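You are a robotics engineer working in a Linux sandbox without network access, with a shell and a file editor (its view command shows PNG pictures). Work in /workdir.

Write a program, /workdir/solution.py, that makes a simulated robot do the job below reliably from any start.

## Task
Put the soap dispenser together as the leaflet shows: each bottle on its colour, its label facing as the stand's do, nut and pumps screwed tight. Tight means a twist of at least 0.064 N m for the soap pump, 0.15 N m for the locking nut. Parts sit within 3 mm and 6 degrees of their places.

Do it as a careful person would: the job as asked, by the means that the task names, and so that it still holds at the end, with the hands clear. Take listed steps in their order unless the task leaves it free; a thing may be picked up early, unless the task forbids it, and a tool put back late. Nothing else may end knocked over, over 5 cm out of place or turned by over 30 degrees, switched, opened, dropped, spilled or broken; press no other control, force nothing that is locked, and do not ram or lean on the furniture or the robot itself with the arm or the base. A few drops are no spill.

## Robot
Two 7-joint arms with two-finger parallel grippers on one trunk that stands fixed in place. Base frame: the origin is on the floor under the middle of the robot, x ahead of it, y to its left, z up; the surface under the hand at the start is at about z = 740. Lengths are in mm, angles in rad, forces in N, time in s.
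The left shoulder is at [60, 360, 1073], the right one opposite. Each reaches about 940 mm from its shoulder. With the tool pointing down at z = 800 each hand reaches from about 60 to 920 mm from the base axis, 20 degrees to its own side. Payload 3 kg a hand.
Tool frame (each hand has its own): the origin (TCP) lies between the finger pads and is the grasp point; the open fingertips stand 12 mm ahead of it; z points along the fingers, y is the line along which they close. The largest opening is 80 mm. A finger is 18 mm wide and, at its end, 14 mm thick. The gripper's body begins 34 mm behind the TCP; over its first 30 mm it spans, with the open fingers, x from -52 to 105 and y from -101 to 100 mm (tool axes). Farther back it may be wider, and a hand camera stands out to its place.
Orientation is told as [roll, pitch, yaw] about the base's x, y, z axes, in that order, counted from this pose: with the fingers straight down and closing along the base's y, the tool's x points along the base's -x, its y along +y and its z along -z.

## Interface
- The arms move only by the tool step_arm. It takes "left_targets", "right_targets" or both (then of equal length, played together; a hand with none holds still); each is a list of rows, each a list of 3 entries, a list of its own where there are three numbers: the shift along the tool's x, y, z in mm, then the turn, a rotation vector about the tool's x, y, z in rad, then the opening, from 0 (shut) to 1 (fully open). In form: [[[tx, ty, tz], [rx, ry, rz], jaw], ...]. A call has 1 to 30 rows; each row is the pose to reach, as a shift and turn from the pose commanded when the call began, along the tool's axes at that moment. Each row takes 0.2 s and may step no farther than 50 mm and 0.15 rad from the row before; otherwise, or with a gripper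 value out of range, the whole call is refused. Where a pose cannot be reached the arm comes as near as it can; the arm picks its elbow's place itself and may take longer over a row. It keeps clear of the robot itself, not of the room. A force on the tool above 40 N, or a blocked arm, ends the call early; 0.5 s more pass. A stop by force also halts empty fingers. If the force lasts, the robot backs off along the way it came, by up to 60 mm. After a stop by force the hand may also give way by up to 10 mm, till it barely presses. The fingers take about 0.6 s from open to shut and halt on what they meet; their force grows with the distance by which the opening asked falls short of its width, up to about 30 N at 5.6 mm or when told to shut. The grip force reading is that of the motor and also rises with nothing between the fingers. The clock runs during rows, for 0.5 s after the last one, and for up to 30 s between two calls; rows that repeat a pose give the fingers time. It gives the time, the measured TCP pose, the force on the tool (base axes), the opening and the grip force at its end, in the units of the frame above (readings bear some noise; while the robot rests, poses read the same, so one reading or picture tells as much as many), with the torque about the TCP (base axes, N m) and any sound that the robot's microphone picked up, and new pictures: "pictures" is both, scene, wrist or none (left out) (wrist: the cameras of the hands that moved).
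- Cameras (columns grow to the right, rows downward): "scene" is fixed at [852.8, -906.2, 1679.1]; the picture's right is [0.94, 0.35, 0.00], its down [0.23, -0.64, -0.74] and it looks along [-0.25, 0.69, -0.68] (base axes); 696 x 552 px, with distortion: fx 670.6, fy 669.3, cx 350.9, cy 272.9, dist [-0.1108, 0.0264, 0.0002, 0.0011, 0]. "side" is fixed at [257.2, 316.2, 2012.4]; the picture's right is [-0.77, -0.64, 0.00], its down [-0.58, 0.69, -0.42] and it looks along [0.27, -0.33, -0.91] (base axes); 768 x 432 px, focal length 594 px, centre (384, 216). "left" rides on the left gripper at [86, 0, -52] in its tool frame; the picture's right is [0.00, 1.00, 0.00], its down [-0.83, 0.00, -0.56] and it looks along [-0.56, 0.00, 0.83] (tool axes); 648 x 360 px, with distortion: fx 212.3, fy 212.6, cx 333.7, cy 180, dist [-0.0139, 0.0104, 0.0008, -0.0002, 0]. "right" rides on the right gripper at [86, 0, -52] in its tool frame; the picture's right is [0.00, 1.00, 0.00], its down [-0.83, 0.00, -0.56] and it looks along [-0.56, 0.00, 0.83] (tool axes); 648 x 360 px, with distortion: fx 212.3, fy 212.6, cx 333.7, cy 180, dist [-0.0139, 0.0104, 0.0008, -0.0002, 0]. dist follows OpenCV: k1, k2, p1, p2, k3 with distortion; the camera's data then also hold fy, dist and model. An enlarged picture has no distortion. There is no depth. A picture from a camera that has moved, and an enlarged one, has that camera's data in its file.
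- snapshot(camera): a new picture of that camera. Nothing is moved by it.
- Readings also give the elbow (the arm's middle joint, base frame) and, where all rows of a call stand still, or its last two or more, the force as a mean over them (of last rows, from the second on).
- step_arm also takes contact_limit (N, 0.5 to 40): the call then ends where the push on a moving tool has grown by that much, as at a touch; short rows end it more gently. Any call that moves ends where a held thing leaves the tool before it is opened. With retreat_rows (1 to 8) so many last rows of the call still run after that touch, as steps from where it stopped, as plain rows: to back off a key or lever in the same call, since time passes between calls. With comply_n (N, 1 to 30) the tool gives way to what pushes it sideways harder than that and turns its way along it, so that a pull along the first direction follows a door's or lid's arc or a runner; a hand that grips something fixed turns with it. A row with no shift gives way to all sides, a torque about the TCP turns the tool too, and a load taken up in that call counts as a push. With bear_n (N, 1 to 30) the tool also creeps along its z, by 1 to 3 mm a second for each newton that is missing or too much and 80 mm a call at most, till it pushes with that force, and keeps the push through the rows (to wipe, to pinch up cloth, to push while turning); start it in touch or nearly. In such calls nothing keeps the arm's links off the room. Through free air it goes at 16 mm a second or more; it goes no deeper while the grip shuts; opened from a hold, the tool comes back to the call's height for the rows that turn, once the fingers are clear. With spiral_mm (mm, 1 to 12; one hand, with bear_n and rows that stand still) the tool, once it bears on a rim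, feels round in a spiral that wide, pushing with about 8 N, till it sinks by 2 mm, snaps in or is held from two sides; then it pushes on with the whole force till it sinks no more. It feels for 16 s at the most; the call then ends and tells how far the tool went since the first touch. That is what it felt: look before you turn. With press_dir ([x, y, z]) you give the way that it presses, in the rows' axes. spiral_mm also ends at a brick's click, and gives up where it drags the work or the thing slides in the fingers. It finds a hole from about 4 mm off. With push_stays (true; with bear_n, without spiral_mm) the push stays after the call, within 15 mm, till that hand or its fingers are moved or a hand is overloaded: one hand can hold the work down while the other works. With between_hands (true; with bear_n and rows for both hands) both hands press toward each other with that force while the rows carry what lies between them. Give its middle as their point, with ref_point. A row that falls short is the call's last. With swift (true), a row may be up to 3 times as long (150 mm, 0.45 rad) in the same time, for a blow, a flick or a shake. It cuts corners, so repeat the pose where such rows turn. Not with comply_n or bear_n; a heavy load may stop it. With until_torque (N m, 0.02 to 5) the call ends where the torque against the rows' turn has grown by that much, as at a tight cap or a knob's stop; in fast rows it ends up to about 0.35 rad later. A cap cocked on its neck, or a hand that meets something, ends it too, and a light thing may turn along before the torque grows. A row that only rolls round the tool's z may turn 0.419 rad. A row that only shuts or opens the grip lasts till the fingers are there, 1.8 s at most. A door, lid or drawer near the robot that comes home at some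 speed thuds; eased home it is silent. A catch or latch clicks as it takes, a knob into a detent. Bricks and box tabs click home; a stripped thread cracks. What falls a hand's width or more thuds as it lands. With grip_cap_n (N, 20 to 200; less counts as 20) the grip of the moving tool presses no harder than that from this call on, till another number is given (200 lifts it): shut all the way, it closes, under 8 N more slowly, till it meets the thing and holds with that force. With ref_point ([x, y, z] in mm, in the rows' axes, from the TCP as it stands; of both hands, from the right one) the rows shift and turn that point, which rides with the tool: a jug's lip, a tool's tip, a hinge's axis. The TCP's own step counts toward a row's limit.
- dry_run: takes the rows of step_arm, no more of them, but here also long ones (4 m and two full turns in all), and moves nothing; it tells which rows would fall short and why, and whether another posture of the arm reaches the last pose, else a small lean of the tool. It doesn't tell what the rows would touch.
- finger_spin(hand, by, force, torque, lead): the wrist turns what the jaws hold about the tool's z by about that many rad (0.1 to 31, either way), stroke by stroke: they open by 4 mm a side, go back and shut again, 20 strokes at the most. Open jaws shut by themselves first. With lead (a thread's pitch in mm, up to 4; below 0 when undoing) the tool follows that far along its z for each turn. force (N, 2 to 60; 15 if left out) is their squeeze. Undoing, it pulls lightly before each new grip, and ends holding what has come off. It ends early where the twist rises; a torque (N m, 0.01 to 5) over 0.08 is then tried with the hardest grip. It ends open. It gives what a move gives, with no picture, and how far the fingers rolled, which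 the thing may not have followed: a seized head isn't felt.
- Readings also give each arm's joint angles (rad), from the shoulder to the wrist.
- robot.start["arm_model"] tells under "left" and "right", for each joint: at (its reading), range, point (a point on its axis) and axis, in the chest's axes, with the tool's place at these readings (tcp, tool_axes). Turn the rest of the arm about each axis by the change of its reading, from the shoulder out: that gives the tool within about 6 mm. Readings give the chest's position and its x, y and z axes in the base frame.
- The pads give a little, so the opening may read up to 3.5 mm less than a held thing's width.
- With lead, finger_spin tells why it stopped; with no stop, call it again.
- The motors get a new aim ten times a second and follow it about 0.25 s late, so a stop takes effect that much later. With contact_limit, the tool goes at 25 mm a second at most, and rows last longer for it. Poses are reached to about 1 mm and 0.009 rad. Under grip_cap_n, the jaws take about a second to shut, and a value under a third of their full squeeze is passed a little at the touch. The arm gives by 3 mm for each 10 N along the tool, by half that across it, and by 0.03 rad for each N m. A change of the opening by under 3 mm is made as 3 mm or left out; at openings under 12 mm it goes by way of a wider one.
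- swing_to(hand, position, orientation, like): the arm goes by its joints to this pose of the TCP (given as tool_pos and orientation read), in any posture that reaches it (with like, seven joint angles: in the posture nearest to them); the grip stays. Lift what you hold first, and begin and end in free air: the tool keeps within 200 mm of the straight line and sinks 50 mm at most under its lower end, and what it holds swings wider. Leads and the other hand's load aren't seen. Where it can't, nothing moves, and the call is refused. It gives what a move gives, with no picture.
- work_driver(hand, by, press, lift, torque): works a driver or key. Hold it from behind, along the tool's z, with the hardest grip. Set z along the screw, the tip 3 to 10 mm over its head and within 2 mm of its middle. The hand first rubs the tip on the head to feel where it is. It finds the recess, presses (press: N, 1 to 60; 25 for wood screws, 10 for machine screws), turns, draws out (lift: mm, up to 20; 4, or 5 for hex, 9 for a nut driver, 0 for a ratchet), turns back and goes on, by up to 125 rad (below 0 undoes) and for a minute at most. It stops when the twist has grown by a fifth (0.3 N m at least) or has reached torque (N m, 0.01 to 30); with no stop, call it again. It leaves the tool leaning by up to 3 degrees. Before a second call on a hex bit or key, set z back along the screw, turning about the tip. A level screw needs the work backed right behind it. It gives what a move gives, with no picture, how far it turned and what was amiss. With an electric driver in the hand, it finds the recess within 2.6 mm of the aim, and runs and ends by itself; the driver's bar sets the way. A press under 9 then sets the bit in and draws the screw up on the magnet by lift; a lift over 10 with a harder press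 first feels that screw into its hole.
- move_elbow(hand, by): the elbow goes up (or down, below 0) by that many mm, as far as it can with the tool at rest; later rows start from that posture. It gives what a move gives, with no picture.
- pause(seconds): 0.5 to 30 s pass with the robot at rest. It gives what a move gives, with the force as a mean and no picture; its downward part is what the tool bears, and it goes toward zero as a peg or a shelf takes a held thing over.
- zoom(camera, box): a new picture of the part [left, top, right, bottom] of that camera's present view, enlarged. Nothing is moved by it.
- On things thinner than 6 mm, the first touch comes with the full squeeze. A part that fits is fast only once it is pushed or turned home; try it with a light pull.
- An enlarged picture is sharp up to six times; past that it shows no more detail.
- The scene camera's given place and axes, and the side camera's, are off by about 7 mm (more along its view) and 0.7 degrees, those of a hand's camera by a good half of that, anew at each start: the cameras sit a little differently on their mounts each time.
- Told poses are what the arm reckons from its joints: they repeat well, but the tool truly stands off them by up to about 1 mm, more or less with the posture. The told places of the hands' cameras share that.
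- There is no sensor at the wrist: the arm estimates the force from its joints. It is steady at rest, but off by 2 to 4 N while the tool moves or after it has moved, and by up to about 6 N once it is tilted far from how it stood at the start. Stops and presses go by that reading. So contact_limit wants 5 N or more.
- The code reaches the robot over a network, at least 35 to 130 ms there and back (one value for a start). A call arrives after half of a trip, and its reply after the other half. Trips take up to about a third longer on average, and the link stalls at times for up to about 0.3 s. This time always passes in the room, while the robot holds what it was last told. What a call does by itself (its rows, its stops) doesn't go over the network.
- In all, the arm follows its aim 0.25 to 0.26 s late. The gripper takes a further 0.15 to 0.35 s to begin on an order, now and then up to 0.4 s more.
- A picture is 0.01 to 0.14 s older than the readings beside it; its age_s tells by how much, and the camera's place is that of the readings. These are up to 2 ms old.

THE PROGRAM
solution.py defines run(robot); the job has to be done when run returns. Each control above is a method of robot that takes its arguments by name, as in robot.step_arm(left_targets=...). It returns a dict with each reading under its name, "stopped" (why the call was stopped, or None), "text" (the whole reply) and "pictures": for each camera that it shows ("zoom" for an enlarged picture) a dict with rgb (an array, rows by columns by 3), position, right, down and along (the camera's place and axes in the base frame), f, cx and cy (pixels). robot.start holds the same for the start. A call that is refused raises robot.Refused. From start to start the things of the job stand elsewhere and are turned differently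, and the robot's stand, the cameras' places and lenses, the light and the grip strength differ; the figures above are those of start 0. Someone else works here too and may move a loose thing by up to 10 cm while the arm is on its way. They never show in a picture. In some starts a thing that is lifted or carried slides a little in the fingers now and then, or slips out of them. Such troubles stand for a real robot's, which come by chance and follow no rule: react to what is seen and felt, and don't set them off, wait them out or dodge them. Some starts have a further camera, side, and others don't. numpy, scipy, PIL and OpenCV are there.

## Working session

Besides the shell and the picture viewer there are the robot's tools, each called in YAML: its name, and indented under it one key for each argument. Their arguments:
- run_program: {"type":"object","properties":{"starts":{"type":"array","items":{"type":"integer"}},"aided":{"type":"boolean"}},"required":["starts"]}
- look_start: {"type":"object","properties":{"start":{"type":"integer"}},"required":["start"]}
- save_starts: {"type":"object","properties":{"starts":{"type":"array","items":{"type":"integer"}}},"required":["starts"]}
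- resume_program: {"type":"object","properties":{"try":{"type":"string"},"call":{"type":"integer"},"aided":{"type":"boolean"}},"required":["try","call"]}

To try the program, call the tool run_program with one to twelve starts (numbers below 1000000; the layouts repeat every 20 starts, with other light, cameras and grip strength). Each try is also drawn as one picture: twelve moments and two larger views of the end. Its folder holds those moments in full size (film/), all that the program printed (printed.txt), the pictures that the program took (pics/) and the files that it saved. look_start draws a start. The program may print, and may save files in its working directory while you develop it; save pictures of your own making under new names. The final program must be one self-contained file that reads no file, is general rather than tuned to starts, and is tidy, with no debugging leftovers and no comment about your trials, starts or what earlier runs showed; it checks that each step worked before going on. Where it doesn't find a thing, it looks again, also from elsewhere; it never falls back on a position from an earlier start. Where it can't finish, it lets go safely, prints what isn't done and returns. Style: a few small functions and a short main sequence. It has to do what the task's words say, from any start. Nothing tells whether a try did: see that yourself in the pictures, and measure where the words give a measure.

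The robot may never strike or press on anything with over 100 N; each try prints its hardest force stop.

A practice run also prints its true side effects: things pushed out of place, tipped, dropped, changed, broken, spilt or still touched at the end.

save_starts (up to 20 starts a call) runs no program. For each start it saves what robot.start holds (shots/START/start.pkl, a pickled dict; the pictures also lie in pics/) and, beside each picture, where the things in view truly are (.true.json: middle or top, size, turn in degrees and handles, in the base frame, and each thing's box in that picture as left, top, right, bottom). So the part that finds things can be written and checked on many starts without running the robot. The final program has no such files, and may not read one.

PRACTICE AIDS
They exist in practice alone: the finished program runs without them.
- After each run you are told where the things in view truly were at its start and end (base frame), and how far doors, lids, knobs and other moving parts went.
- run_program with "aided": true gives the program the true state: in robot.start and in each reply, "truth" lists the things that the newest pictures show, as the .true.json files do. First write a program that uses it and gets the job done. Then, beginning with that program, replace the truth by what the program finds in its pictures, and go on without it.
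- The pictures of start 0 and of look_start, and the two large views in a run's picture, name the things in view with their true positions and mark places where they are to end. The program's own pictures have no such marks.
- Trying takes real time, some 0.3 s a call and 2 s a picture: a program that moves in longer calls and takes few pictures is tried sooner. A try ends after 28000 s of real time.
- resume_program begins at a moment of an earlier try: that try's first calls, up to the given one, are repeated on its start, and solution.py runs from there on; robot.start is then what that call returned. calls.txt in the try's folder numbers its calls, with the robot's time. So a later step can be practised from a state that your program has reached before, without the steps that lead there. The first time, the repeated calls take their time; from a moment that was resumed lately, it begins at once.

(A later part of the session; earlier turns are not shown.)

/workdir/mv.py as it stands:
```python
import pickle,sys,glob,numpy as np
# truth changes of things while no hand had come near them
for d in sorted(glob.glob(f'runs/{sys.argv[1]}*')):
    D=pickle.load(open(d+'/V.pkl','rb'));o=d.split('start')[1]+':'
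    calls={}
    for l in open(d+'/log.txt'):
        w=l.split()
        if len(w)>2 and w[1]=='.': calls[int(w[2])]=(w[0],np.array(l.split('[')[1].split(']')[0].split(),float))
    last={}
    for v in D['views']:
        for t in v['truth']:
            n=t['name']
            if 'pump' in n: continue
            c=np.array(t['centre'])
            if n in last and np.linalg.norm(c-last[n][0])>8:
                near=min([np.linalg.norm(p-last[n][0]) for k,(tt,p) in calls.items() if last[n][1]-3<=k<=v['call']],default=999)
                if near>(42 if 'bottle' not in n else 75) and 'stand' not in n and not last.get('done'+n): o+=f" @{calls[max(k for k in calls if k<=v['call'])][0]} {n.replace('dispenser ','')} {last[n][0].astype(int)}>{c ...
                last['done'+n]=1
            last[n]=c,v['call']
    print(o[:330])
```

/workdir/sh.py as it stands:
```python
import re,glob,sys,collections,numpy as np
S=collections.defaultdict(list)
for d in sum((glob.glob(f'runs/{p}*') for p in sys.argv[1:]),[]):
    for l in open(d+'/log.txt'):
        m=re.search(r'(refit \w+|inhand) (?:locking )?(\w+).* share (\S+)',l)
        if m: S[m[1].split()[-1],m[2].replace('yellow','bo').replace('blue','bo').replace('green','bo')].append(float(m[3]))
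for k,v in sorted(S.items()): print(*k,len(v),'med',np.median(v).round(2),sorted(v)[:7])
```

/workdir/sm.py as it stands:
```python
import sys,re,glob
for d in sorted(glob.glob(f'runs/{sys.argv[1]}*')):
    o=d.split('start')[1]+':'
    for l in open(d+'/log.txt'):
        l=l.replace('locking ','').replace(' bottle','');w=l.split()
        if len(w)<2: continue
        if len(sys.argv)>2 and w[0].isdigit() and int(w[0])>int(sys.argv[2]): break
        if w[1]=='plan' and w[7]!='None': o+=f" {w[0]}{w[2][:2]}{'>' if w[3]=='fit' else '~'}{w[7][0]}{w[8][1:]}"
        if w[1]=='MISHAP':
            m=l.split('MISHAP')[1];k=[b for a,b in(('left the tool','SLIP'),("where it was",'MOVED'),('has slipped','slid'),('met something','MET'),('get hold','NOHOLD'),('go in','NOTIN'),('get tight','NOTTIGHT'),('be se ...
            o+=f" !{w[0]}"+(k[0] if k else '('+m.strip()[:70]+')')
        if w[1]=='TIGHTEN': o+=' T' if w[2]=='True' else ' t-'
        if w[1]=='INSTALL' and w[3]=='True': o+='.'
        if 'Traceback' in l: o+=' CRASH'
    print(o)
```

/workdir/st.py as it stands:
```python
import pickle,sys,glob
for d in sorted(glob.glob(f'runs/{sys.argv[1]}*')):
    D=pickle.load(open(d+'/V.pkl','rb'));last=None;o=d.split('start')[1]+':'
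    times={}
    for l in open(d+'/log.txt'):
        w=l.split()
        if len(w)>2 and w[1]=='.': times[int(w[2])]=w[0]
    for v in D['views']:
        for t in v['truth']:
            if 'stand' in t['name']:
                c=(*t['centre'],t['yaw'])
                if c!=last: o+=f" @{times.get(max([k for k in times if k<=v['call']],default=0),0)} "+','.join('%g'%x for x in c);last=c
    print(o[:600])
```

run_program:
  starts: [20,21,23,24,25,28]
  aided: true

```text
start 20: the program ran to its end; ended at 1118 s after 829 calls; force stops 0; side effects: none; picture: runs/021_start20/film.png
truly, at the start (base frame, mm): yellow dispenser bottle middle [670.0, 245.0, 811.0], turned 125.0 degrees; blue dispenser bottle middle [376.0, -123.0, 761.0], turned 19.0 degrees; green dispenser bottle middle [746.0, 110.0, 811.0], turned -130.0 degrees; locking bar middle [535.0, -40.0, 758.0], turned -90.0 degrees; soap pump middle [769.0, -301.0, 754.0], turned 60.0 degrees; soap pump middle [662.0, -229.0, 812.0], turned -143.0 degrees; soap pump middle [604.0, -302.0, 764.0], turned 58.0 degrees; locking nut middle [461.0, -271.0, 748.0], turned 126.0 degrees; dispenser work board middle [625.0, -40.0, 784.0], turned -90.0 degrees; dispenser stand middle [655.0, -40.0, 813.0], turned -90.0 degrees; soap dispenser leaflet middle [891.0, -16.0, 873.0], turned -91.0 degrees
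truly, at the end (base frame, mm): yellow dispenser bottle middle [655.0, 21.0, 821.0], turned -92.0 degrees; blue dispenser bottle middle [655.0, -40.0, 821.0], turned -92.0 degrees; green dispenser bottle middle [655.0, -103.0, 821.0], turned -92.0 degrees; locking bar middle [654.0, -40.0, 857.0], turned -90.0 degrees; soap pump middle [652.0, -101.0, 850.0], turned -115.0 degrees; soap pump middle [651.0, 22.0, 850.0], turned -101.0 degrees; soap pump middle [652.0, -39.0, 850.0], turned -113.0 degrees; locking nut middle [655.0, -159.0, 873.0], turned 135.0 degrees
truly, parts that move: iron heat dial turns from 0 (shut) to 270 (open) degrees: 0 at the start, 0 to 0 on the way, 0 at the end
The dispenser is assembled.
t 1117.8 calls 829 mishaps 2

start 21: the program ran to its end; ended at 1312 s after 996 calls; force stops 0; side effects: none; picture: runs/021_start21/film.png
truly, at the start (base frame, mm): yellow dispenser bottle middle [754.0, 143.0, 811.0], turned 128.0 degrees; blue dispenser bottle middle [696.0, 482.0, 761.0], turned -168.0 degrees; green dispenser bottle middle [875.0, 344.0, 763.0], turned -107.0 degrees; locking bar middle [535.0, 110.0, 758.0], turned -90.0 degrees; soap pump middle [762.0, -188.0, 764.0], turned -160.0 degrees; soap pump middle [617.0, -182.0, 764.0], turned -119.0 degrees; soap pump middle [400.0, -48.0, 753.0], turned 35.0 degrees; locking nut middle [482.0, -172.0, 759.0], turned -168.0 degrees; dispenser stand middle [655.0, 110.0, 813.0], turned -90.0 degrees; dispenser work board middle [625.0, 110.0, 784.0], turned -90.0 degrees; soap dispenser leaflet middle [895.0, 110.0, 873.0], turned -90.0 degrees
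truly, at the end (base frame, mm): yellow dispenser bottle middle [655.0, 172.0, 821.0], turned -93.0 degrees; blue dispenser bottle middle [654.0, 110.0, 821.0], turned -92.0 degrees; green dispenser bottle middle [654.0, 48.0, 821.0], turned -93.0 degrees; locking bar middle [654.0, 110.0, 857.0], turned -90.0 degrees; soap pump middle [651.0, 111.0, 850.0], turned -116.0 degrees; soap pump middle [650.0, 49.0, 850.0], turned -113.0 degrees; soap pump middle [651.0, 173.0, 850.0], turned -104.0 degrees; locking nut middle [653.0, -8.0, 873.0], turned -147.0 degrees
truly, parts that move: iron heat dial turns from 0 (shut) to 270 (open) degrees: 0 at the start, 0 to 0 on the way, 0 at the end
The dispenser is assembled.
t 1312.4 calls 996 mishaps 3

start 23: the program ran to its end; ended at 665 s after 461 calls; force stops 0; side effects: none; picture: runs/021_start23/film.png
truly, at the start (base frame, mm): yellow dispenser bottle middle [588.0, 155.0, 811.0], turned -14.0 degrees; blue dispenser bottle middle [479.0, 165.0, 811.0], turned 177.0 degrees; green dispenser bottle middle [754.0, 146.0, 811.0], turned -66.0 degrees; locking bar middle [535.0, -90.0, 758.0], turned -90.0 degrees; soap pump middle [463.0, -233.0, 755.0], turned -179.0 degrees; soap pump middle [571.0, -381.0, 755.0], turned -9.0 degrees; soap pump middle [723.0, -1.0, 764.0], turned 132.0 degrees; locking nut middle [490.0, -338.0, 759.0], turned -5.0 degrees; dispenser work board middle [625.0, -90.0, 784.0], turned -90.0 degrees; dispenser stand middle [655.0, -90.0, 813.0], turned -90.0 degrees; soap dispenser leaflet middle [895.0, -90.0, 873.0], turned -90.0 degrees
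truly, at the end (base frame, mm): yellow dispenser bottle middle [655.0, -28.0, 821.0], turned -92.0 degrees; blue dispenser bottle middle [655.0, -90.0, 821.0], turned -92.0 degrees; green dispenser bottle middle [656.0, -152.0, 821.0], turned -92.0 degrees; locking bar middle [656.0, -90.0, 857.0], turned -90.0 degrees; soap pump middle [652.0, -151.0, 850.0], turned -109.0 degrees; soap pump middle [652.0, -27.0, 850.0], turned -105.0 degrees; soap pump middle [652.0, -89.0, 850.0], turned -112.0 degrees; locking nut middle [656.0, -208.0, 873.0], turned -35.0 degrees
The dispenser is assembled.
t 664.8 calls 461 mishaps 0

start 24: the program ran to its end; ended at 806 s after 584 calls; force stops 0; side effects: none; picture: runs/021_start24/film.png
truly, at the start (base frame, mm): yellow dispenser bottle middle [659.0, 220.0, 811.0], turned 171.0 degrees; blue dispenser bottle middle [657.0, 152.0, 811.0], turned -110.0 degrees; green dispenser bottle middle [748.0, 226.0, 811.0], turned -83.0 degrees; locking bar middle [535.0, -40.0, 758.0], turned -90.0 degrees; soap pump middle [482.0, -263.0, 764.0], turned 99.0 degrees; soap pump middle [696.0, -211.0, 764.0], turned 89.0 degrees; soap pump middle [725.0, -323.0, 754.0], turned 39.0 degrees; locking nut middle [642.0, -323.0, 759.0], turned -112.0 degrees; dispenser work board middle [625.0, -40.0, 784.0], turned -90.0 degrees; dispenser stand middle [655.0, -40.0, 813.0], turned -90.0 degrees
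truly, at the end (base frame, mm): yellow dispenser bottle middle [655.0, 22.0, 821.0], turned -91.0 degrees; blue dispenser bottle middle [655.0, -41.0, 821.0], turned -92.0 degrees; green dispenser bottle middle [655.0, -103.0, 821.0], turned -92.0 degrees; locking bar middle [655.0, -40.0, 857.0], turned -90.0 degrees; soap pump middle [651.0, 23.0, 850.0], turned -110.0 degrees; soap pump middle [652.0, -101.0, 850.0], turned -114.0 degrees; soap pump middle [652.0, -40.0, 850.0], turned -103.0 degrees; locking nut middle [655.0, -159.0, 873.0], turned -103.0 degrees
The dispenser is assembled.
t 805.5 calls 584 mishaps 2

start 25: the program ran to its end; ended at 1376 s after 984 calls; force stops 0; side effects: none; picture: runs/021_start25/film.png
truly, at the start (base frame, mm): yellow dispenser bottle middle [670.0, 379.0, 761.0], turned 103.0 degrees; blue dispenser bottle middle [521.0, 288.0, 811.0], turned 83.0 degrees; green dispenser bottle middle [651.0, 294.0, 811.0], turned -17.0 degrees; locking bar middle [513.0, -20.0, 758.0], turned -70.0 degrees; soap pump middle [617.0, -266.0, 764.0], turned -112.0 degrees; soap pump middle [493.0, -247.0, 764.0], turned 157.0 degrees; soap pump middle [787.0, -284.0, 753.0], turned -47.0 degrees; locking nut middle [460.0, -187.0, 748.0], turned -168.0 degrees; dispenser work board middle [625.0, 10.0, 784.0], turned -90.0 degrees; dispenser stand middle [655.0, 10.0, 813.0], turned -90.0 degrees
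truly, at the end (base frame, mm): yellow dispenser bottle middle [656.0, 64.0, 821.0], turned -92.0 degrees; blue dispenser bottle middle [655.0, 2.0, 821.0], turned -92.0 degrees; green dispenser bottle middle [655.0, -60.0, 821.0], turned -92.0 degrees; locking bar middle [656.0, 1.0, 857.0], turned -90.0 degrees; soap pump middle [652.0, -59.0, 850.0], turned -113.0 degrees; soap pump middle [652.0, 65.0, 850.0], turned -114.0 degrees; soap pump middle [652.0, 3.0, 850.0], turned -113.0 degrees; locking nut middle [655.0, -116.0, 873.0], turned -136.0 degrees
The dispenser is assembled.
t 1376.4 calls 984 mishaps 5

start 28: the program ran to its end; ended at 719 s after 508 calls; force stops 0; side effects: none; picture: runs/021_start28/film.png
truly, at the start (base frame, mm): yellow dispenser bottle middle [561.0, 248.0, 811.0], turned -1.0 degrees; blue dispenser bottle middle [671.0, 241.0, 811.0], turned 94.0 degrees; green dispenser bottle middle [521.0, 180.0, 811.0], turned 112.0 degrees; locking bar middle [506.0, -82.0, 758.0], turned 116.0 degrees; soap pump middle [812.0, -142.0, 754.0], turned 57.0 degrees; soap pump middle [581.0, -328.0, 764.0], turned 110.0 degrees; soap pump middle [629.0, -238.0, 812.0], turned 11.0 degrees; locking nut middle [788.0, -283.0, 748.0], turned 49.0 degrees; dispenser work board middle [625.0, -40.0, 784.0], turned -90.0 degrees; dispenser stand middle [655.0, -40.0, 813.0], turned -90.0 degrees; soap dispenser leaflet middle [899.0, 71.0, 873.0], turned -91.0 degrees
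truly, at the end (base frame, mm): yellow dispenser bottle middle [655.0, 22.0, 821.0], turned -92.0 degrees; blue dispenser bottle middle [655.0, -40.0, 821.0], turned -92.0 degrees; green dispenser bottle middle [656.0, -102.0, 821.0], turned -92.0 degrees; locking bar middle [656.0, -40.0, 857.0], turned 90.0 degrees; soap pump middle [652.0, -101.0, 850.0], turned -111.0 degrees; soap pump middle [652.0, -39.0, 850.0], turned -106.0 degrees; soap pump middle [652.0, 22.0, 850.0], turned -101.0 degrees; locking nut middle [656.0, -158.0, 873.0], turned 64.0 degrees
truly, parts that move: iron heat dial turns from 0 (shut) to 270 (open) degrees: 0 at the start, 0 to 0 on the way, 0 at the end
The dispenser is assembled.
t 718.7 calls 508 mishaps 1
```

```bash
cd /workdir && cp -r src bak/src_021
python3 sm.py 021; python3 st.py 021; python3 mv.py 021; python3 sh.py 021; grep -h -E " pads | calibrate" runs/021_start2[01]/log.txt | cut -c1-200
```

```text
20: 38ye>l42. 105bl~l42 138bl>l42. 169gr>l42. 485ba>r52. 516nu>r24 t- t- T. 662pu>r30 !665MOVED 679pu~l30 720pu>l30 !747slid 789pu>l30 T. 883pu~r41 918pu>r30 t- T. 1004pu~r41 1034pu>r30 T.
21: 153gr~l42 198ye>l42. 233bl~l42 266bl>l42 314bl>l22 !357NOTIN !374MOVED 414bl~l42 452bl~r42 492bl>r42 544bl>l22 590bl>l22. 648gr~l42 680gr>l42. 716ba>l52. 745nu>l24 t- t- t- t- !936NOTTIGHT T. 988pu>l30 T. 1078pu~r30 1116pu>r30 T. 1196pu~r41 1228pu>r30 T.
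23: 42ye>r42. 103bl>r42. 136gr>l42. 172ba>r52. 206nu>r24 T. 325pu>r30 T. 416pu~l30 457pu>l30 T. 547pu~l41 578pu>r30 T.
24: 39ye>l42. 106bl>l42. 138gr>l42. 169ba>r52 !181MOVED 201ba>r52. 234nu>r24 t- t- t- t- !386NOTTIGHT T. 428pu~l30 467pu>l30 t- T. 571pu~r41 608pu>r30 T. 688pu~r41 722pu>r30 T.
25: 97ye>l42. 140bl>l42 !156SLIP 173bl>r42 !215MOVED 237bl>r42 302bl>l22 349bl>l22 396bl>l22 !439NOTIN !457MOVED 499bl>r22 562bl>r22 627bl>r22 691bl>r22 756bl>r22 795bl>r22. 824gr>l42. 863ba>l52. 891nu>r24 T. 1017pu~r30 1047pu>r30 T. 1126pu~r41 !1147SLIP 1170pu>r30 T. 1256pu~r41 1287pu>r30 T.
28: 36ye>l42. 103bl>l42. 136gr>r42. 178ba>l52. 210nu>r24 227nu~r24 258nu>r24 T. 376pu>r30 T. 452pu~r41 482pu>r30 T. 561pu~r48 !573NOHOLD 586pu~r5 619pu>l30 t- T.
20: @5 655,-40,813,-90 @661 655,-41,813,-90
21: @4 655,110,813,-90 @988 654,110,813,-90 @1195 654,110,813,-91
23: @4 655,-90,813,-90
24: @4 655,-40,813,-90 @427 655,-41,813,-90
25: @5 655,10,813,-90 @213 655,3,813,-90 @1324 655,2,813,-90
28: @4 655,-40,813,-90
20:
21:
23:
24: @181 locking bar [535 -40 758]>[531  36 758] near54
25:
28:
close_in bar 14 med 0.78 [0.09, 0.69, 0.72, 0.73, 0.77, 0.77, 0.78]
close_in bo 78 med 0.59 [0.5, 0.5, 0.5, 0.51, 0.52, 0.52, 0.53]
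close_in nut 32 med 0.64 [0.45, 0.53, 0.56, 0.59, 0.61, 0.61, 0.62]
close_in pump 107 med 0.63 [0.09, 0.51, 0.52, 0.54, 0.55, 0.58, 0.58]
inhand bar 13 med 0.64 [0.53, 0.56, 0.58, 0.6, 0.61, 0.61, 0.64]
inhand bo 82 med 0.53 [0.0, 0.0, 0.24, 0.27, 0.36, 0.38, 0.39]
inhand nut 15 med 0.6 [0.48, 0.51, 0.53, 0.57, 0.58, 0.59, 0.6]
inhand pump 70 med 0.59 [0.0, 0.42, 0.46, 0.47, 0.48, 0.49, 0.49]
tool_at_goal stand 130 med 0.68 [0.57, 0.57, 0.59, 0.6, 0.61, 0.61, 0.61]
withdraw bar 6 med 0.74 [0.68, 0.73, 0.74, 0.75, 0.77, 0.77]
withdraw bo 38 med 0.6 [0.26, 0.27, 0.32, 0.47, 0.47, 0.48, 0.48]
withdraw nut 13 med 0.64 [0.51, 0.59, 0.6, 0.6, 0.6, 0.64, 0.64]
withdraw pump 51 med 0.63 [0.44, 0.55, 0.55, 0.56, 0.56, 0.56, 0.57]
38 calibrate [655.5 -40.2 750.6] tilt0 yaw0 d[1.6 3.8 0. ] r[-0.   0.   0.3] 0.75 [array([ 0.1, -0.6,  2. ]), array([-1.9, -0.4,  0.4])] 10
38 pads [-0.41, -1.04, -0.33] 0.39
38 pads [0.45, 0.05, 0.41] 0.4
38 calibrate [655.3 -40.2 750.6] tilt0 yaw0 d[-0.2  0.1 -0. ] r[-0.  0.  0.] 0.74 [array([-0.3, -1.9,  1.8]), array([-1.5, -0.3,  0.8])] 10
38 calibrate [655.3 110.2 750.6] tilt0 yaw-0 d[ 3.3 -3.4  0. ] r[-0.   0.   0.6] 0.77 [array([-0.7, -2.2,  1.8]), array([-1.8, -1.4, -0.9])] 10
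38 pads [-0.13, 1.03, -0.32] 0.39
38 pads [0.1, -0.07, -0.44] 0.38
38 calibrate [655.3 110.1 750.6] tilt0 yaw-0 d[ 0.  -0.1  0. ] r[-0.  0.  0.] 0.77 [array([-0.8, -1. ,  1.4]), array([-1.6, -1.5, -1.3])] 10
```

View /workdir/runs/021_start23/film.png

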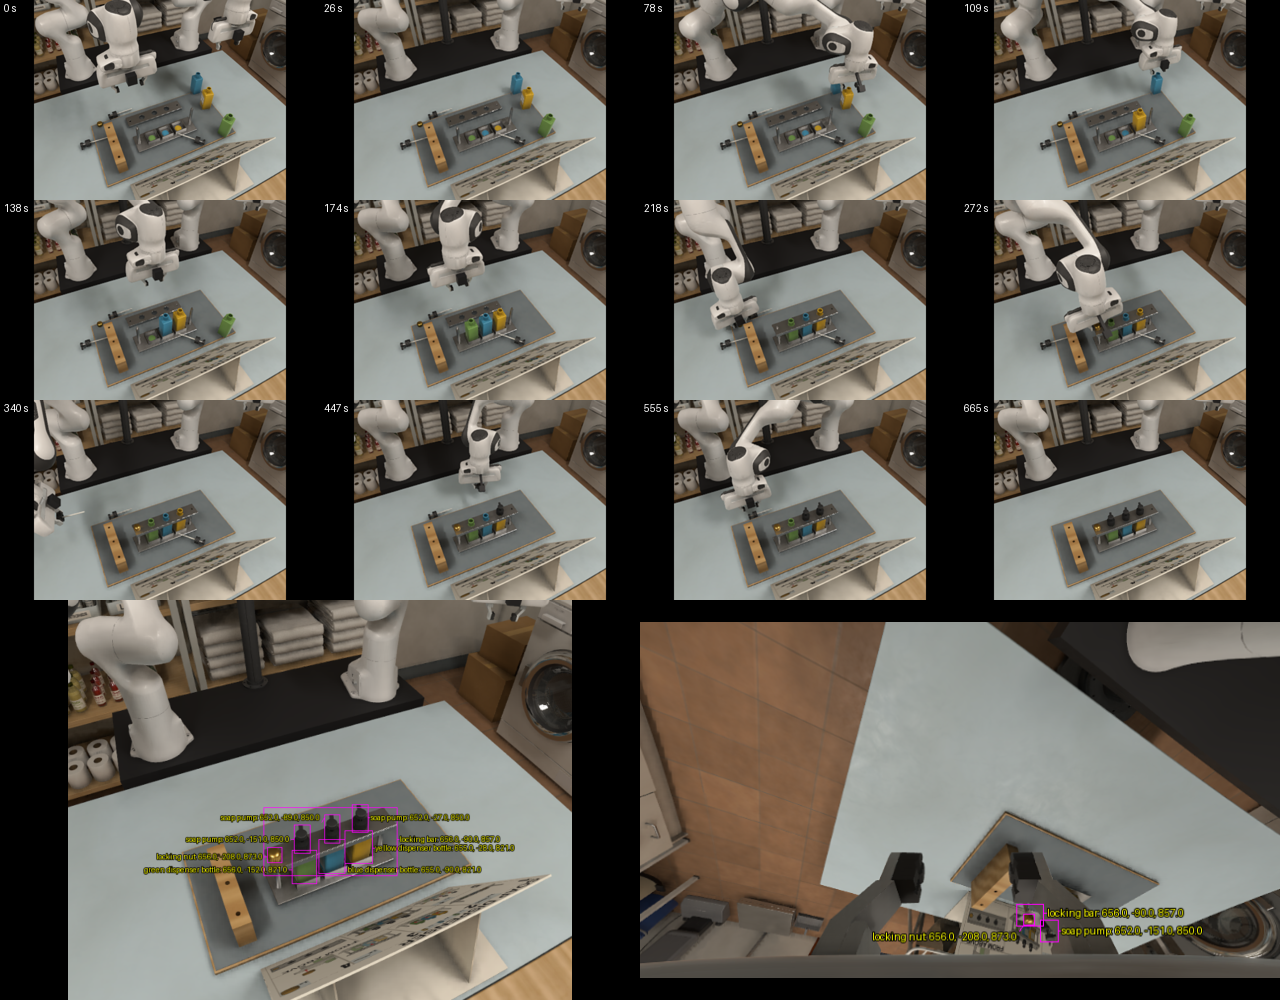

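```bash
cd /workdir && wc -l src/* && cat src/a_geometry.py src/b_parts.py
```

```text
  105 src/a_geometry.py
  143 src/b_parts.py
  259 src/c_vision.py
   71 src/d_arm.py
  239 src/e_plan.py
  141 src/f_robot.py
  207 src/g_bench.py
  302 src/h_work.py
 1467 total
"""Assemble the soap dispenser: bottles, locking bar, nut, pumps. Lengths in mm, angles in rad."""
from contextlib import suppress
from dataclasses import dataclass, field, replace
from functools import cached_property
from itertools import permutations
from typing import Callable

import cv2
import numpy as np
from scipy import ndimage
from scipy.spatial.transform import Rotation

# ---------------------------------------------------------------- geometry

X, Y, Z = np.eye(3)


def pose(at=(0, 0, 0), turn=(0, 0, 0)):
    """4x4 poses from positions and rotation vectors; both may be batches."""
    at, turn = np.broadcast_arrays(np.array(at, float), np.array(turn, float))
    T = np.zeros(at.shape[:-1] + (4, 4))
    T[..., :3, :3] = Rotation.from_rotvec(turn.reshape(-1, 3).copy()).as_matrix().reshape(at.shape + (3,))
    T[..., :3, 3], T[..., 3, 3] = at, 1
    return T


def spun(axis, angle):
    return pose(turn=np.multiply.outer(angle, axis))


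def inverse(T):
    return np.linalg.inv(T)


def turn_of(R):
    return Rotation.from_matrix(R[..., :3, :3]).as_rotvec()


def carry(T, points):
    return points @ np.swapaxes(T[..., :3, :3], -1, -2) + T[..., None, :3, 3]


def point(T, local):
    return T[..., :3, :3] @ np.array(local, float) + T[..., :3, 3]


def nudged(T, step, pivot=(0, 0, 0)):
    """T shifted and turned (base axes) about a point of its own."""
    middle = point(T, pivot)
    return pose(middle + step[..., :3], step[..., 3:]) @ pose(-middle) @ T


def wrapped(angle):
    return (angle + np.pi) % (2 * np.pi) - np.pi


def length(v):
    return np.linalg.norm(v, axis=-1)


def unit(v):
    return v / np.maximum(length(v), 1e-9)[..., None]


def block(a, b, z0, z1, x=0, y=0, r=0):
    """An upright prism of half widths a and b, its upright edges rounded by r."""
    return x, y, z0, z1, a, b, r


def rod(r, z0, z1, x=0, y=0):
    return block(r, r, z0, z1, x, y, r)


def distance(points, bodies):
    """Signed distance from points to the nearest of the bodies, each a pose and its prisms."""
    best = np.full(points.shape[:-1], 1e3, np.float32)
    for T, prisms in bodies:
        px, py, pz = np.moveaxis(((points - T[:3, 3]) @ T[:3, :3]).astype(np.float32), -1, 0).copy()
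        for x, y, z0, z1, a, b, r in prisms:
            u, v = abs(px - x) - (a - r), abs(py - y) - (b - r)
            side = np.sqrt(u.clip(0) ** 2 + v.clip(0) ** 2) + np.maximum(u, v).clip(None, 0) - r
            end = np.maximum(z0 - pz, pz - z1)
            gap = np.sqrt(side.clip(0) ** 2 + end.clip(0) ** 2) + np.maximum(side, end).clip(None, 0)
            best = np.minimum(best, gap)
    return best


def first_hit(origin, rays, bodies, grow=-0.7):
    """How many ray lengths from the origin each ray meets one of the bodies."""
    best = np.full(len(rays), np.inf, np.float32)
    for T, prisms in bodies:
        x, y, z0, z1, a, b, r = np.float32(prisms).T[..., None]
        ox, oy, oz = np.float32((origin - T[:3, 3]) @ T[:3, :3])
        dx, dy, dz = np.float32(T[:3, :3].T @ rays.T + 1e-7)
        near, far, inset = 0, np.inf, 0.3 * r * (r < a) - grow
        for start, way, half in ((x - ox, dx, a - inset), (y - oy, dy, b - inset), ((z0 + z1) / 2 - oz, dz, (z1 - z0) / 2 + grow)):
            middle, reach = start / way, half / abs(way)
            near, far = np.maximum(near, middle - reach), np.minimum(far, middle + reach)
        flat = dx ** 2 + dy ** 2
        middle = ((x - ox) * dx + (y - oy) * dy) / flat
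        square = (np.where(r < a, a + b, r + grow) ** 2 - ((x - ox) * dy - (y - oy) * dx) ** 2 / flat) / flat
        reach = np.sqrt(np.maximum(square, 0))
        near, far = np.maximum(near, middle - reach), np.minimum(far, middle + reach)
        best = np.minimum(best, np.where((near < far) & (near > 0), near, np.inf).min(0))
    return best


# ---------------------------------------------------------------- the parts' drawings

def outline(*prisms, step=6):
    """Points round the ends of prisms, and the tangents there."""
    points, tangents = [], []
    for x, y, z0, z1, a, b, r in prisms:
        if r == a:
            angle = np.linspace(0, 2 * np.pi, max(6, int(6.3 * r / step)), endpoint=False)
            along = np.c_[-np.sin(angle), np.cos(angle), 0 * angle]
            ring = r * np.cross(along, Z)
        else:
            sides = [(s * way + side * out, way) for way, half, out in ((X, a - r, b * Y), (Y, b - r, a * X))
                     for side in (-1, 1) for s in np.linspace(-half, half, min(int(2 * half / step), 20) + 3)[1:-1]]
            ring, along = map(np.array, zip(*sides))
        for z in {z0, z1}:
            points.append(ring + (x, y, z))
            tangents.append(along)
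    return np.vstack(points), np.vstack(tangents)


def grid(*axes):
    return np.stack(np.meshgrid(*axes, indexing="ij"), -1).reshape(-1, len(axes)).astype(float)


def attitudes(yaws, tilts=0, rolls=0):
    """All combinations of these angles (degrees) as poses."""
    return pose(turn=Rotation.from_euler("ZYZ", grid(yaws, tilts, rolls), degrees=True).as_rotvec())


def darkness(rgb):
    return -np.log(rgb.max(1) + 8)


def greyness(rgb):
    return -np.log(np.ptp(np.log(rgb + 8), axis=1) + 0.1)


@dataclass
class Mark:
    """What tells apart the attitudes in which a part has the same outline."""
    facing: np.ndarray
    points: np.ndarray
    around: np.ndarray
    tone: Callable          # what the points have more of than their surroundings
    contrast: float         # and by how much
    turns: np.ndarray


@dataclass(eq=False)
class Shape:
    solids: list            # prisms that fill it
    edges: list             # prisms whose edges show; those of no height are lines on it
    looks: dict = None      # points of it by what they look like
    middle: tuple = (0, 0, 0)   # a point that has the first of these looks
    rests: np.ndarray = None    # attitudes in which it may be found
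    flat: bool = False      # whether it only ever turns about the vertical
    shading: float = 1.0    # how much brightness counts beside colour at its edges
    crisp: float = 0.4      # the share of its edges that show, at least, where it truly is
    mark: Mark = None

    def __post_init__(self):
        self.rims, self.hull = outline(*self.edges, step=2.5), outline(*self.solids)[0]

    def joined(self, other, T):
        """This shape with another one standing upright in it at T."""
        def placed(prisms):
            return [(*point(T, (x, y, z0)), T[2, 3] + z1, *sizes) for x, y, z0, z1, *sizes in prisms]

        return replace(self, solids=self.solids + placed(other.solids), edges=self.edges + placed(other.edges),
                       looks=self.looks | {look: carry(T, points) for look, points in other.looks.items()})

    def contour(self, eye):
        """Edge points and their tangents as seen from the eye, all in the part's frame."""
        points, tangents = [self.rims[0]], [self.rims[1]]
        for x, y, z0, z1, a, b, r in self.edges:
            heights = np.outer(np.linspace(z0, z1, min(int(z1 - z0) // 2, 20) + 2)[1:-1], Z)
            corners = np.array([(x + i * (a - r), y + j * (b - r), 0) for i in (-1, 1) for j in (-1, 1)])
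            bearing = np.cross(corners.mean(0) - eye, unit((corners - eye) * (1, 1, 0)))[:, 2]
            for side, corner in ((1, corners[bearing.argmax()]), (-1, corners[bearing.argmin()])):
                points.append(corner + side * r * unit(np.cross(Z, corner - eye)) + heights)
                tangents.append(0 * heights + Z)
        return np.vstack(points), np.vstack(tangents)


HUES = {"yellow": (34, 55, 0.45), "blue": (185, 215, 0.3), "green": (68, 115, 0.25)}
PLACES = (62, 0, -62)
ROUND = np.arange(0, 360, 15)

POSTS = [rod(6, 10, 111.4, y=118), rod(6, 10, 111.4, y=-118), rod(3, 111.4, 125, y=-118)]
GROUND = [block(400, 640, -300, -10.6, -55), block(150, 290, -11, 0, -30)]
RACK = Shape(
    solids=[block(95, 18, 0, 78, -5, -215)],
    edges=[block(95, 18, 78, 78, -5, -215), *(rod(3.6, 78, 78, x, -215) for x in (-75, -5, 65))],
    looks={"wood": grid(np.arange(-90, 90, 17), (-226, -204), 78)})
STAND = Shape(
    solids=[block(40, 135, 0, 10), rod(3, 111, 120, y=118), *POSTS, *(block(2, 88, 10, 30, x) for x in (-24, 24)),
            *(block(24, 2, 10, 30, y=y + wall) for y in PLACES for wall in (-24, 24))],
    edges=[block(40, 135, 10, 10), *POSTS, *(rod(15, 11, 11, y=y) for y in PLACES)],
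    middle=(0, 0, 11), rests=attitudes(np.arange(-60, 61, 5)), flat=True, crisp=0.3,
    looks={"paint": grid((0, 6, 11), np.add.outer(PLACES, (-8, 0, 8)).ravel(), 11),
           "plain": grid((-10, 5, 20), (-104, -84, -40, -22, 22, 40, 84, 104), 11)})
WORKPLACE = STAND.joined(RACK, pose())
LEAFLET = Shape(
    solids=[block(3, 211, 0, 308, 2)], edges=[block(0.5, 210, 0, 306)],
    middle=(0, 0, 15), rests=attitudes(np.arange(-15, 16, 3), 30), flat=True,
    looks={"paper": np.r_[grid(0, np.arange(-200, 201, 40), 14), grid(0, (-203, 203), np.arange(20, 120, 12))],
           "plain": np.r_[grid(-9, np.arange(-200, 201, 40), 0), grid(0, (-220, 220), np.arange(5, 50, 5))]})
BAR_TOP = [block(25.6, 132, 15, 15), *(rod(13, 15, 15, y=y) for y in PLACES)]
BAR = Shape(
    solids=[block(26, 132, 0, 15)], edges=[*BAR_TOP, *(rod(4, 15, 15, y=y) for y in (-118, 118))],
    middle=(13, 0, 15), rests=attitudes(np.arange(0, 180, 5)), flat=True, crisp=0.6,
    looks={"edge": outline(*BAR_TOP, step=14)[0]})
NECK = rod(11, 100, 121)
LABEL = Mark(-X, grid(-21, (-12, -4, 4, 12), np.arange(32, 76, 8)), grid(-21, (-12, -4, 4, 12), (8, 16, 85, 91)),
             greyness, 0.7, attitudes(ROUND[::6]))
BOTTLES = {colour: Shape(
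    solids=[block(21, 21, 0, 99, r=3), NECK], edges=[block(20.5, 20.5, 3, 99, r=4), NECK, rod(8, 121, 121)],
    middle=(0, 0, 50), rests=attitudes(ROUND, (0, 90)), shading=0.6, mark=LABEL,
    looks={colour: np.r_[grid((-17, 17), (-17, 17), np.arange(5, 96, 15)), grid((-5, 5), (-5, 5), (10, 90, 116))]})
    for colour in HUES}
BORE = Mark(-Z, outline(rod(1.5, 0, 0))[0], outline(rod(5, 0, 0), rod(8, 0, 0), step=3)[0],
            darkness, 0.2, np.array([pose(), pose(15 * Z, np.pi * X)]))
NUT = Shape(
    solids=[rod(12.2, 0, 15), rod(7, 15, 17)], edges=[rod(12.1, 0, 15)], middle=(0, 0, 7.5), shading=0.15, mark=BORE,
    rests=np.r_[attitudes(0), attitudes(ROUND[::4], 40), attitudes(ROUND[:12:2], 90)],
    looks={"brass": outline(rod(9, 3, 12))[0]})
PUMP_SOLIDS = [rod(2.5, 0, 75), rod(15, 75, 94.3), rod(3.8, 94.3, 106.4), rod(10.4, 106.4, 116), block(6, 4, 109, 115, -16)]
PUMP = Shape(
    solids=PUMP_SOLIDS, edges=PUMP_SOLIDS[:-1], middle=(0, 0, 85), rests=attitudes(ROUND, (10, 90)),
    looks={"dark": outline(rod(12, 78, 92), rod(8, 109, 113), step=9)[0], "streak": grid(0, 0, np.arange(64, 0, -4))})
NOZZLE = Shape(solids=PUMP_SOLIDS, edges=PUMP_SOLIDS[-1:], middle=(0, 0, 111), rests=attitudes(np.arange(0, 360, 6)))

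PAD_SOLIDS = [block(8.7, 4.6, -5.6, 8.7, y=y) for y in (-44.9, 44.9)]
PADS = Shape(solids=PAD_SOLIDS, edges=PAD_SOLIDS)
HAND = [block(20, 101, -108, -34), block(11, 15, -80, -45, -41), block(14, 12, -82, -48, 94), block(35, 12, -125, -66, 55),
        rod(44, -280, -107), block(24, 101, -150, -100)]


def fingers(opening):
    return [block(a, b, z0, z1, y=side * (opening / 2 + y)) for side in (-1, 1)
            for a, b, z0, z1, y in ((9, 7, -6, 12, 7), (9.5, 6, -16, -4, 13), (10.5, 9, -34, -15, 16))]
```

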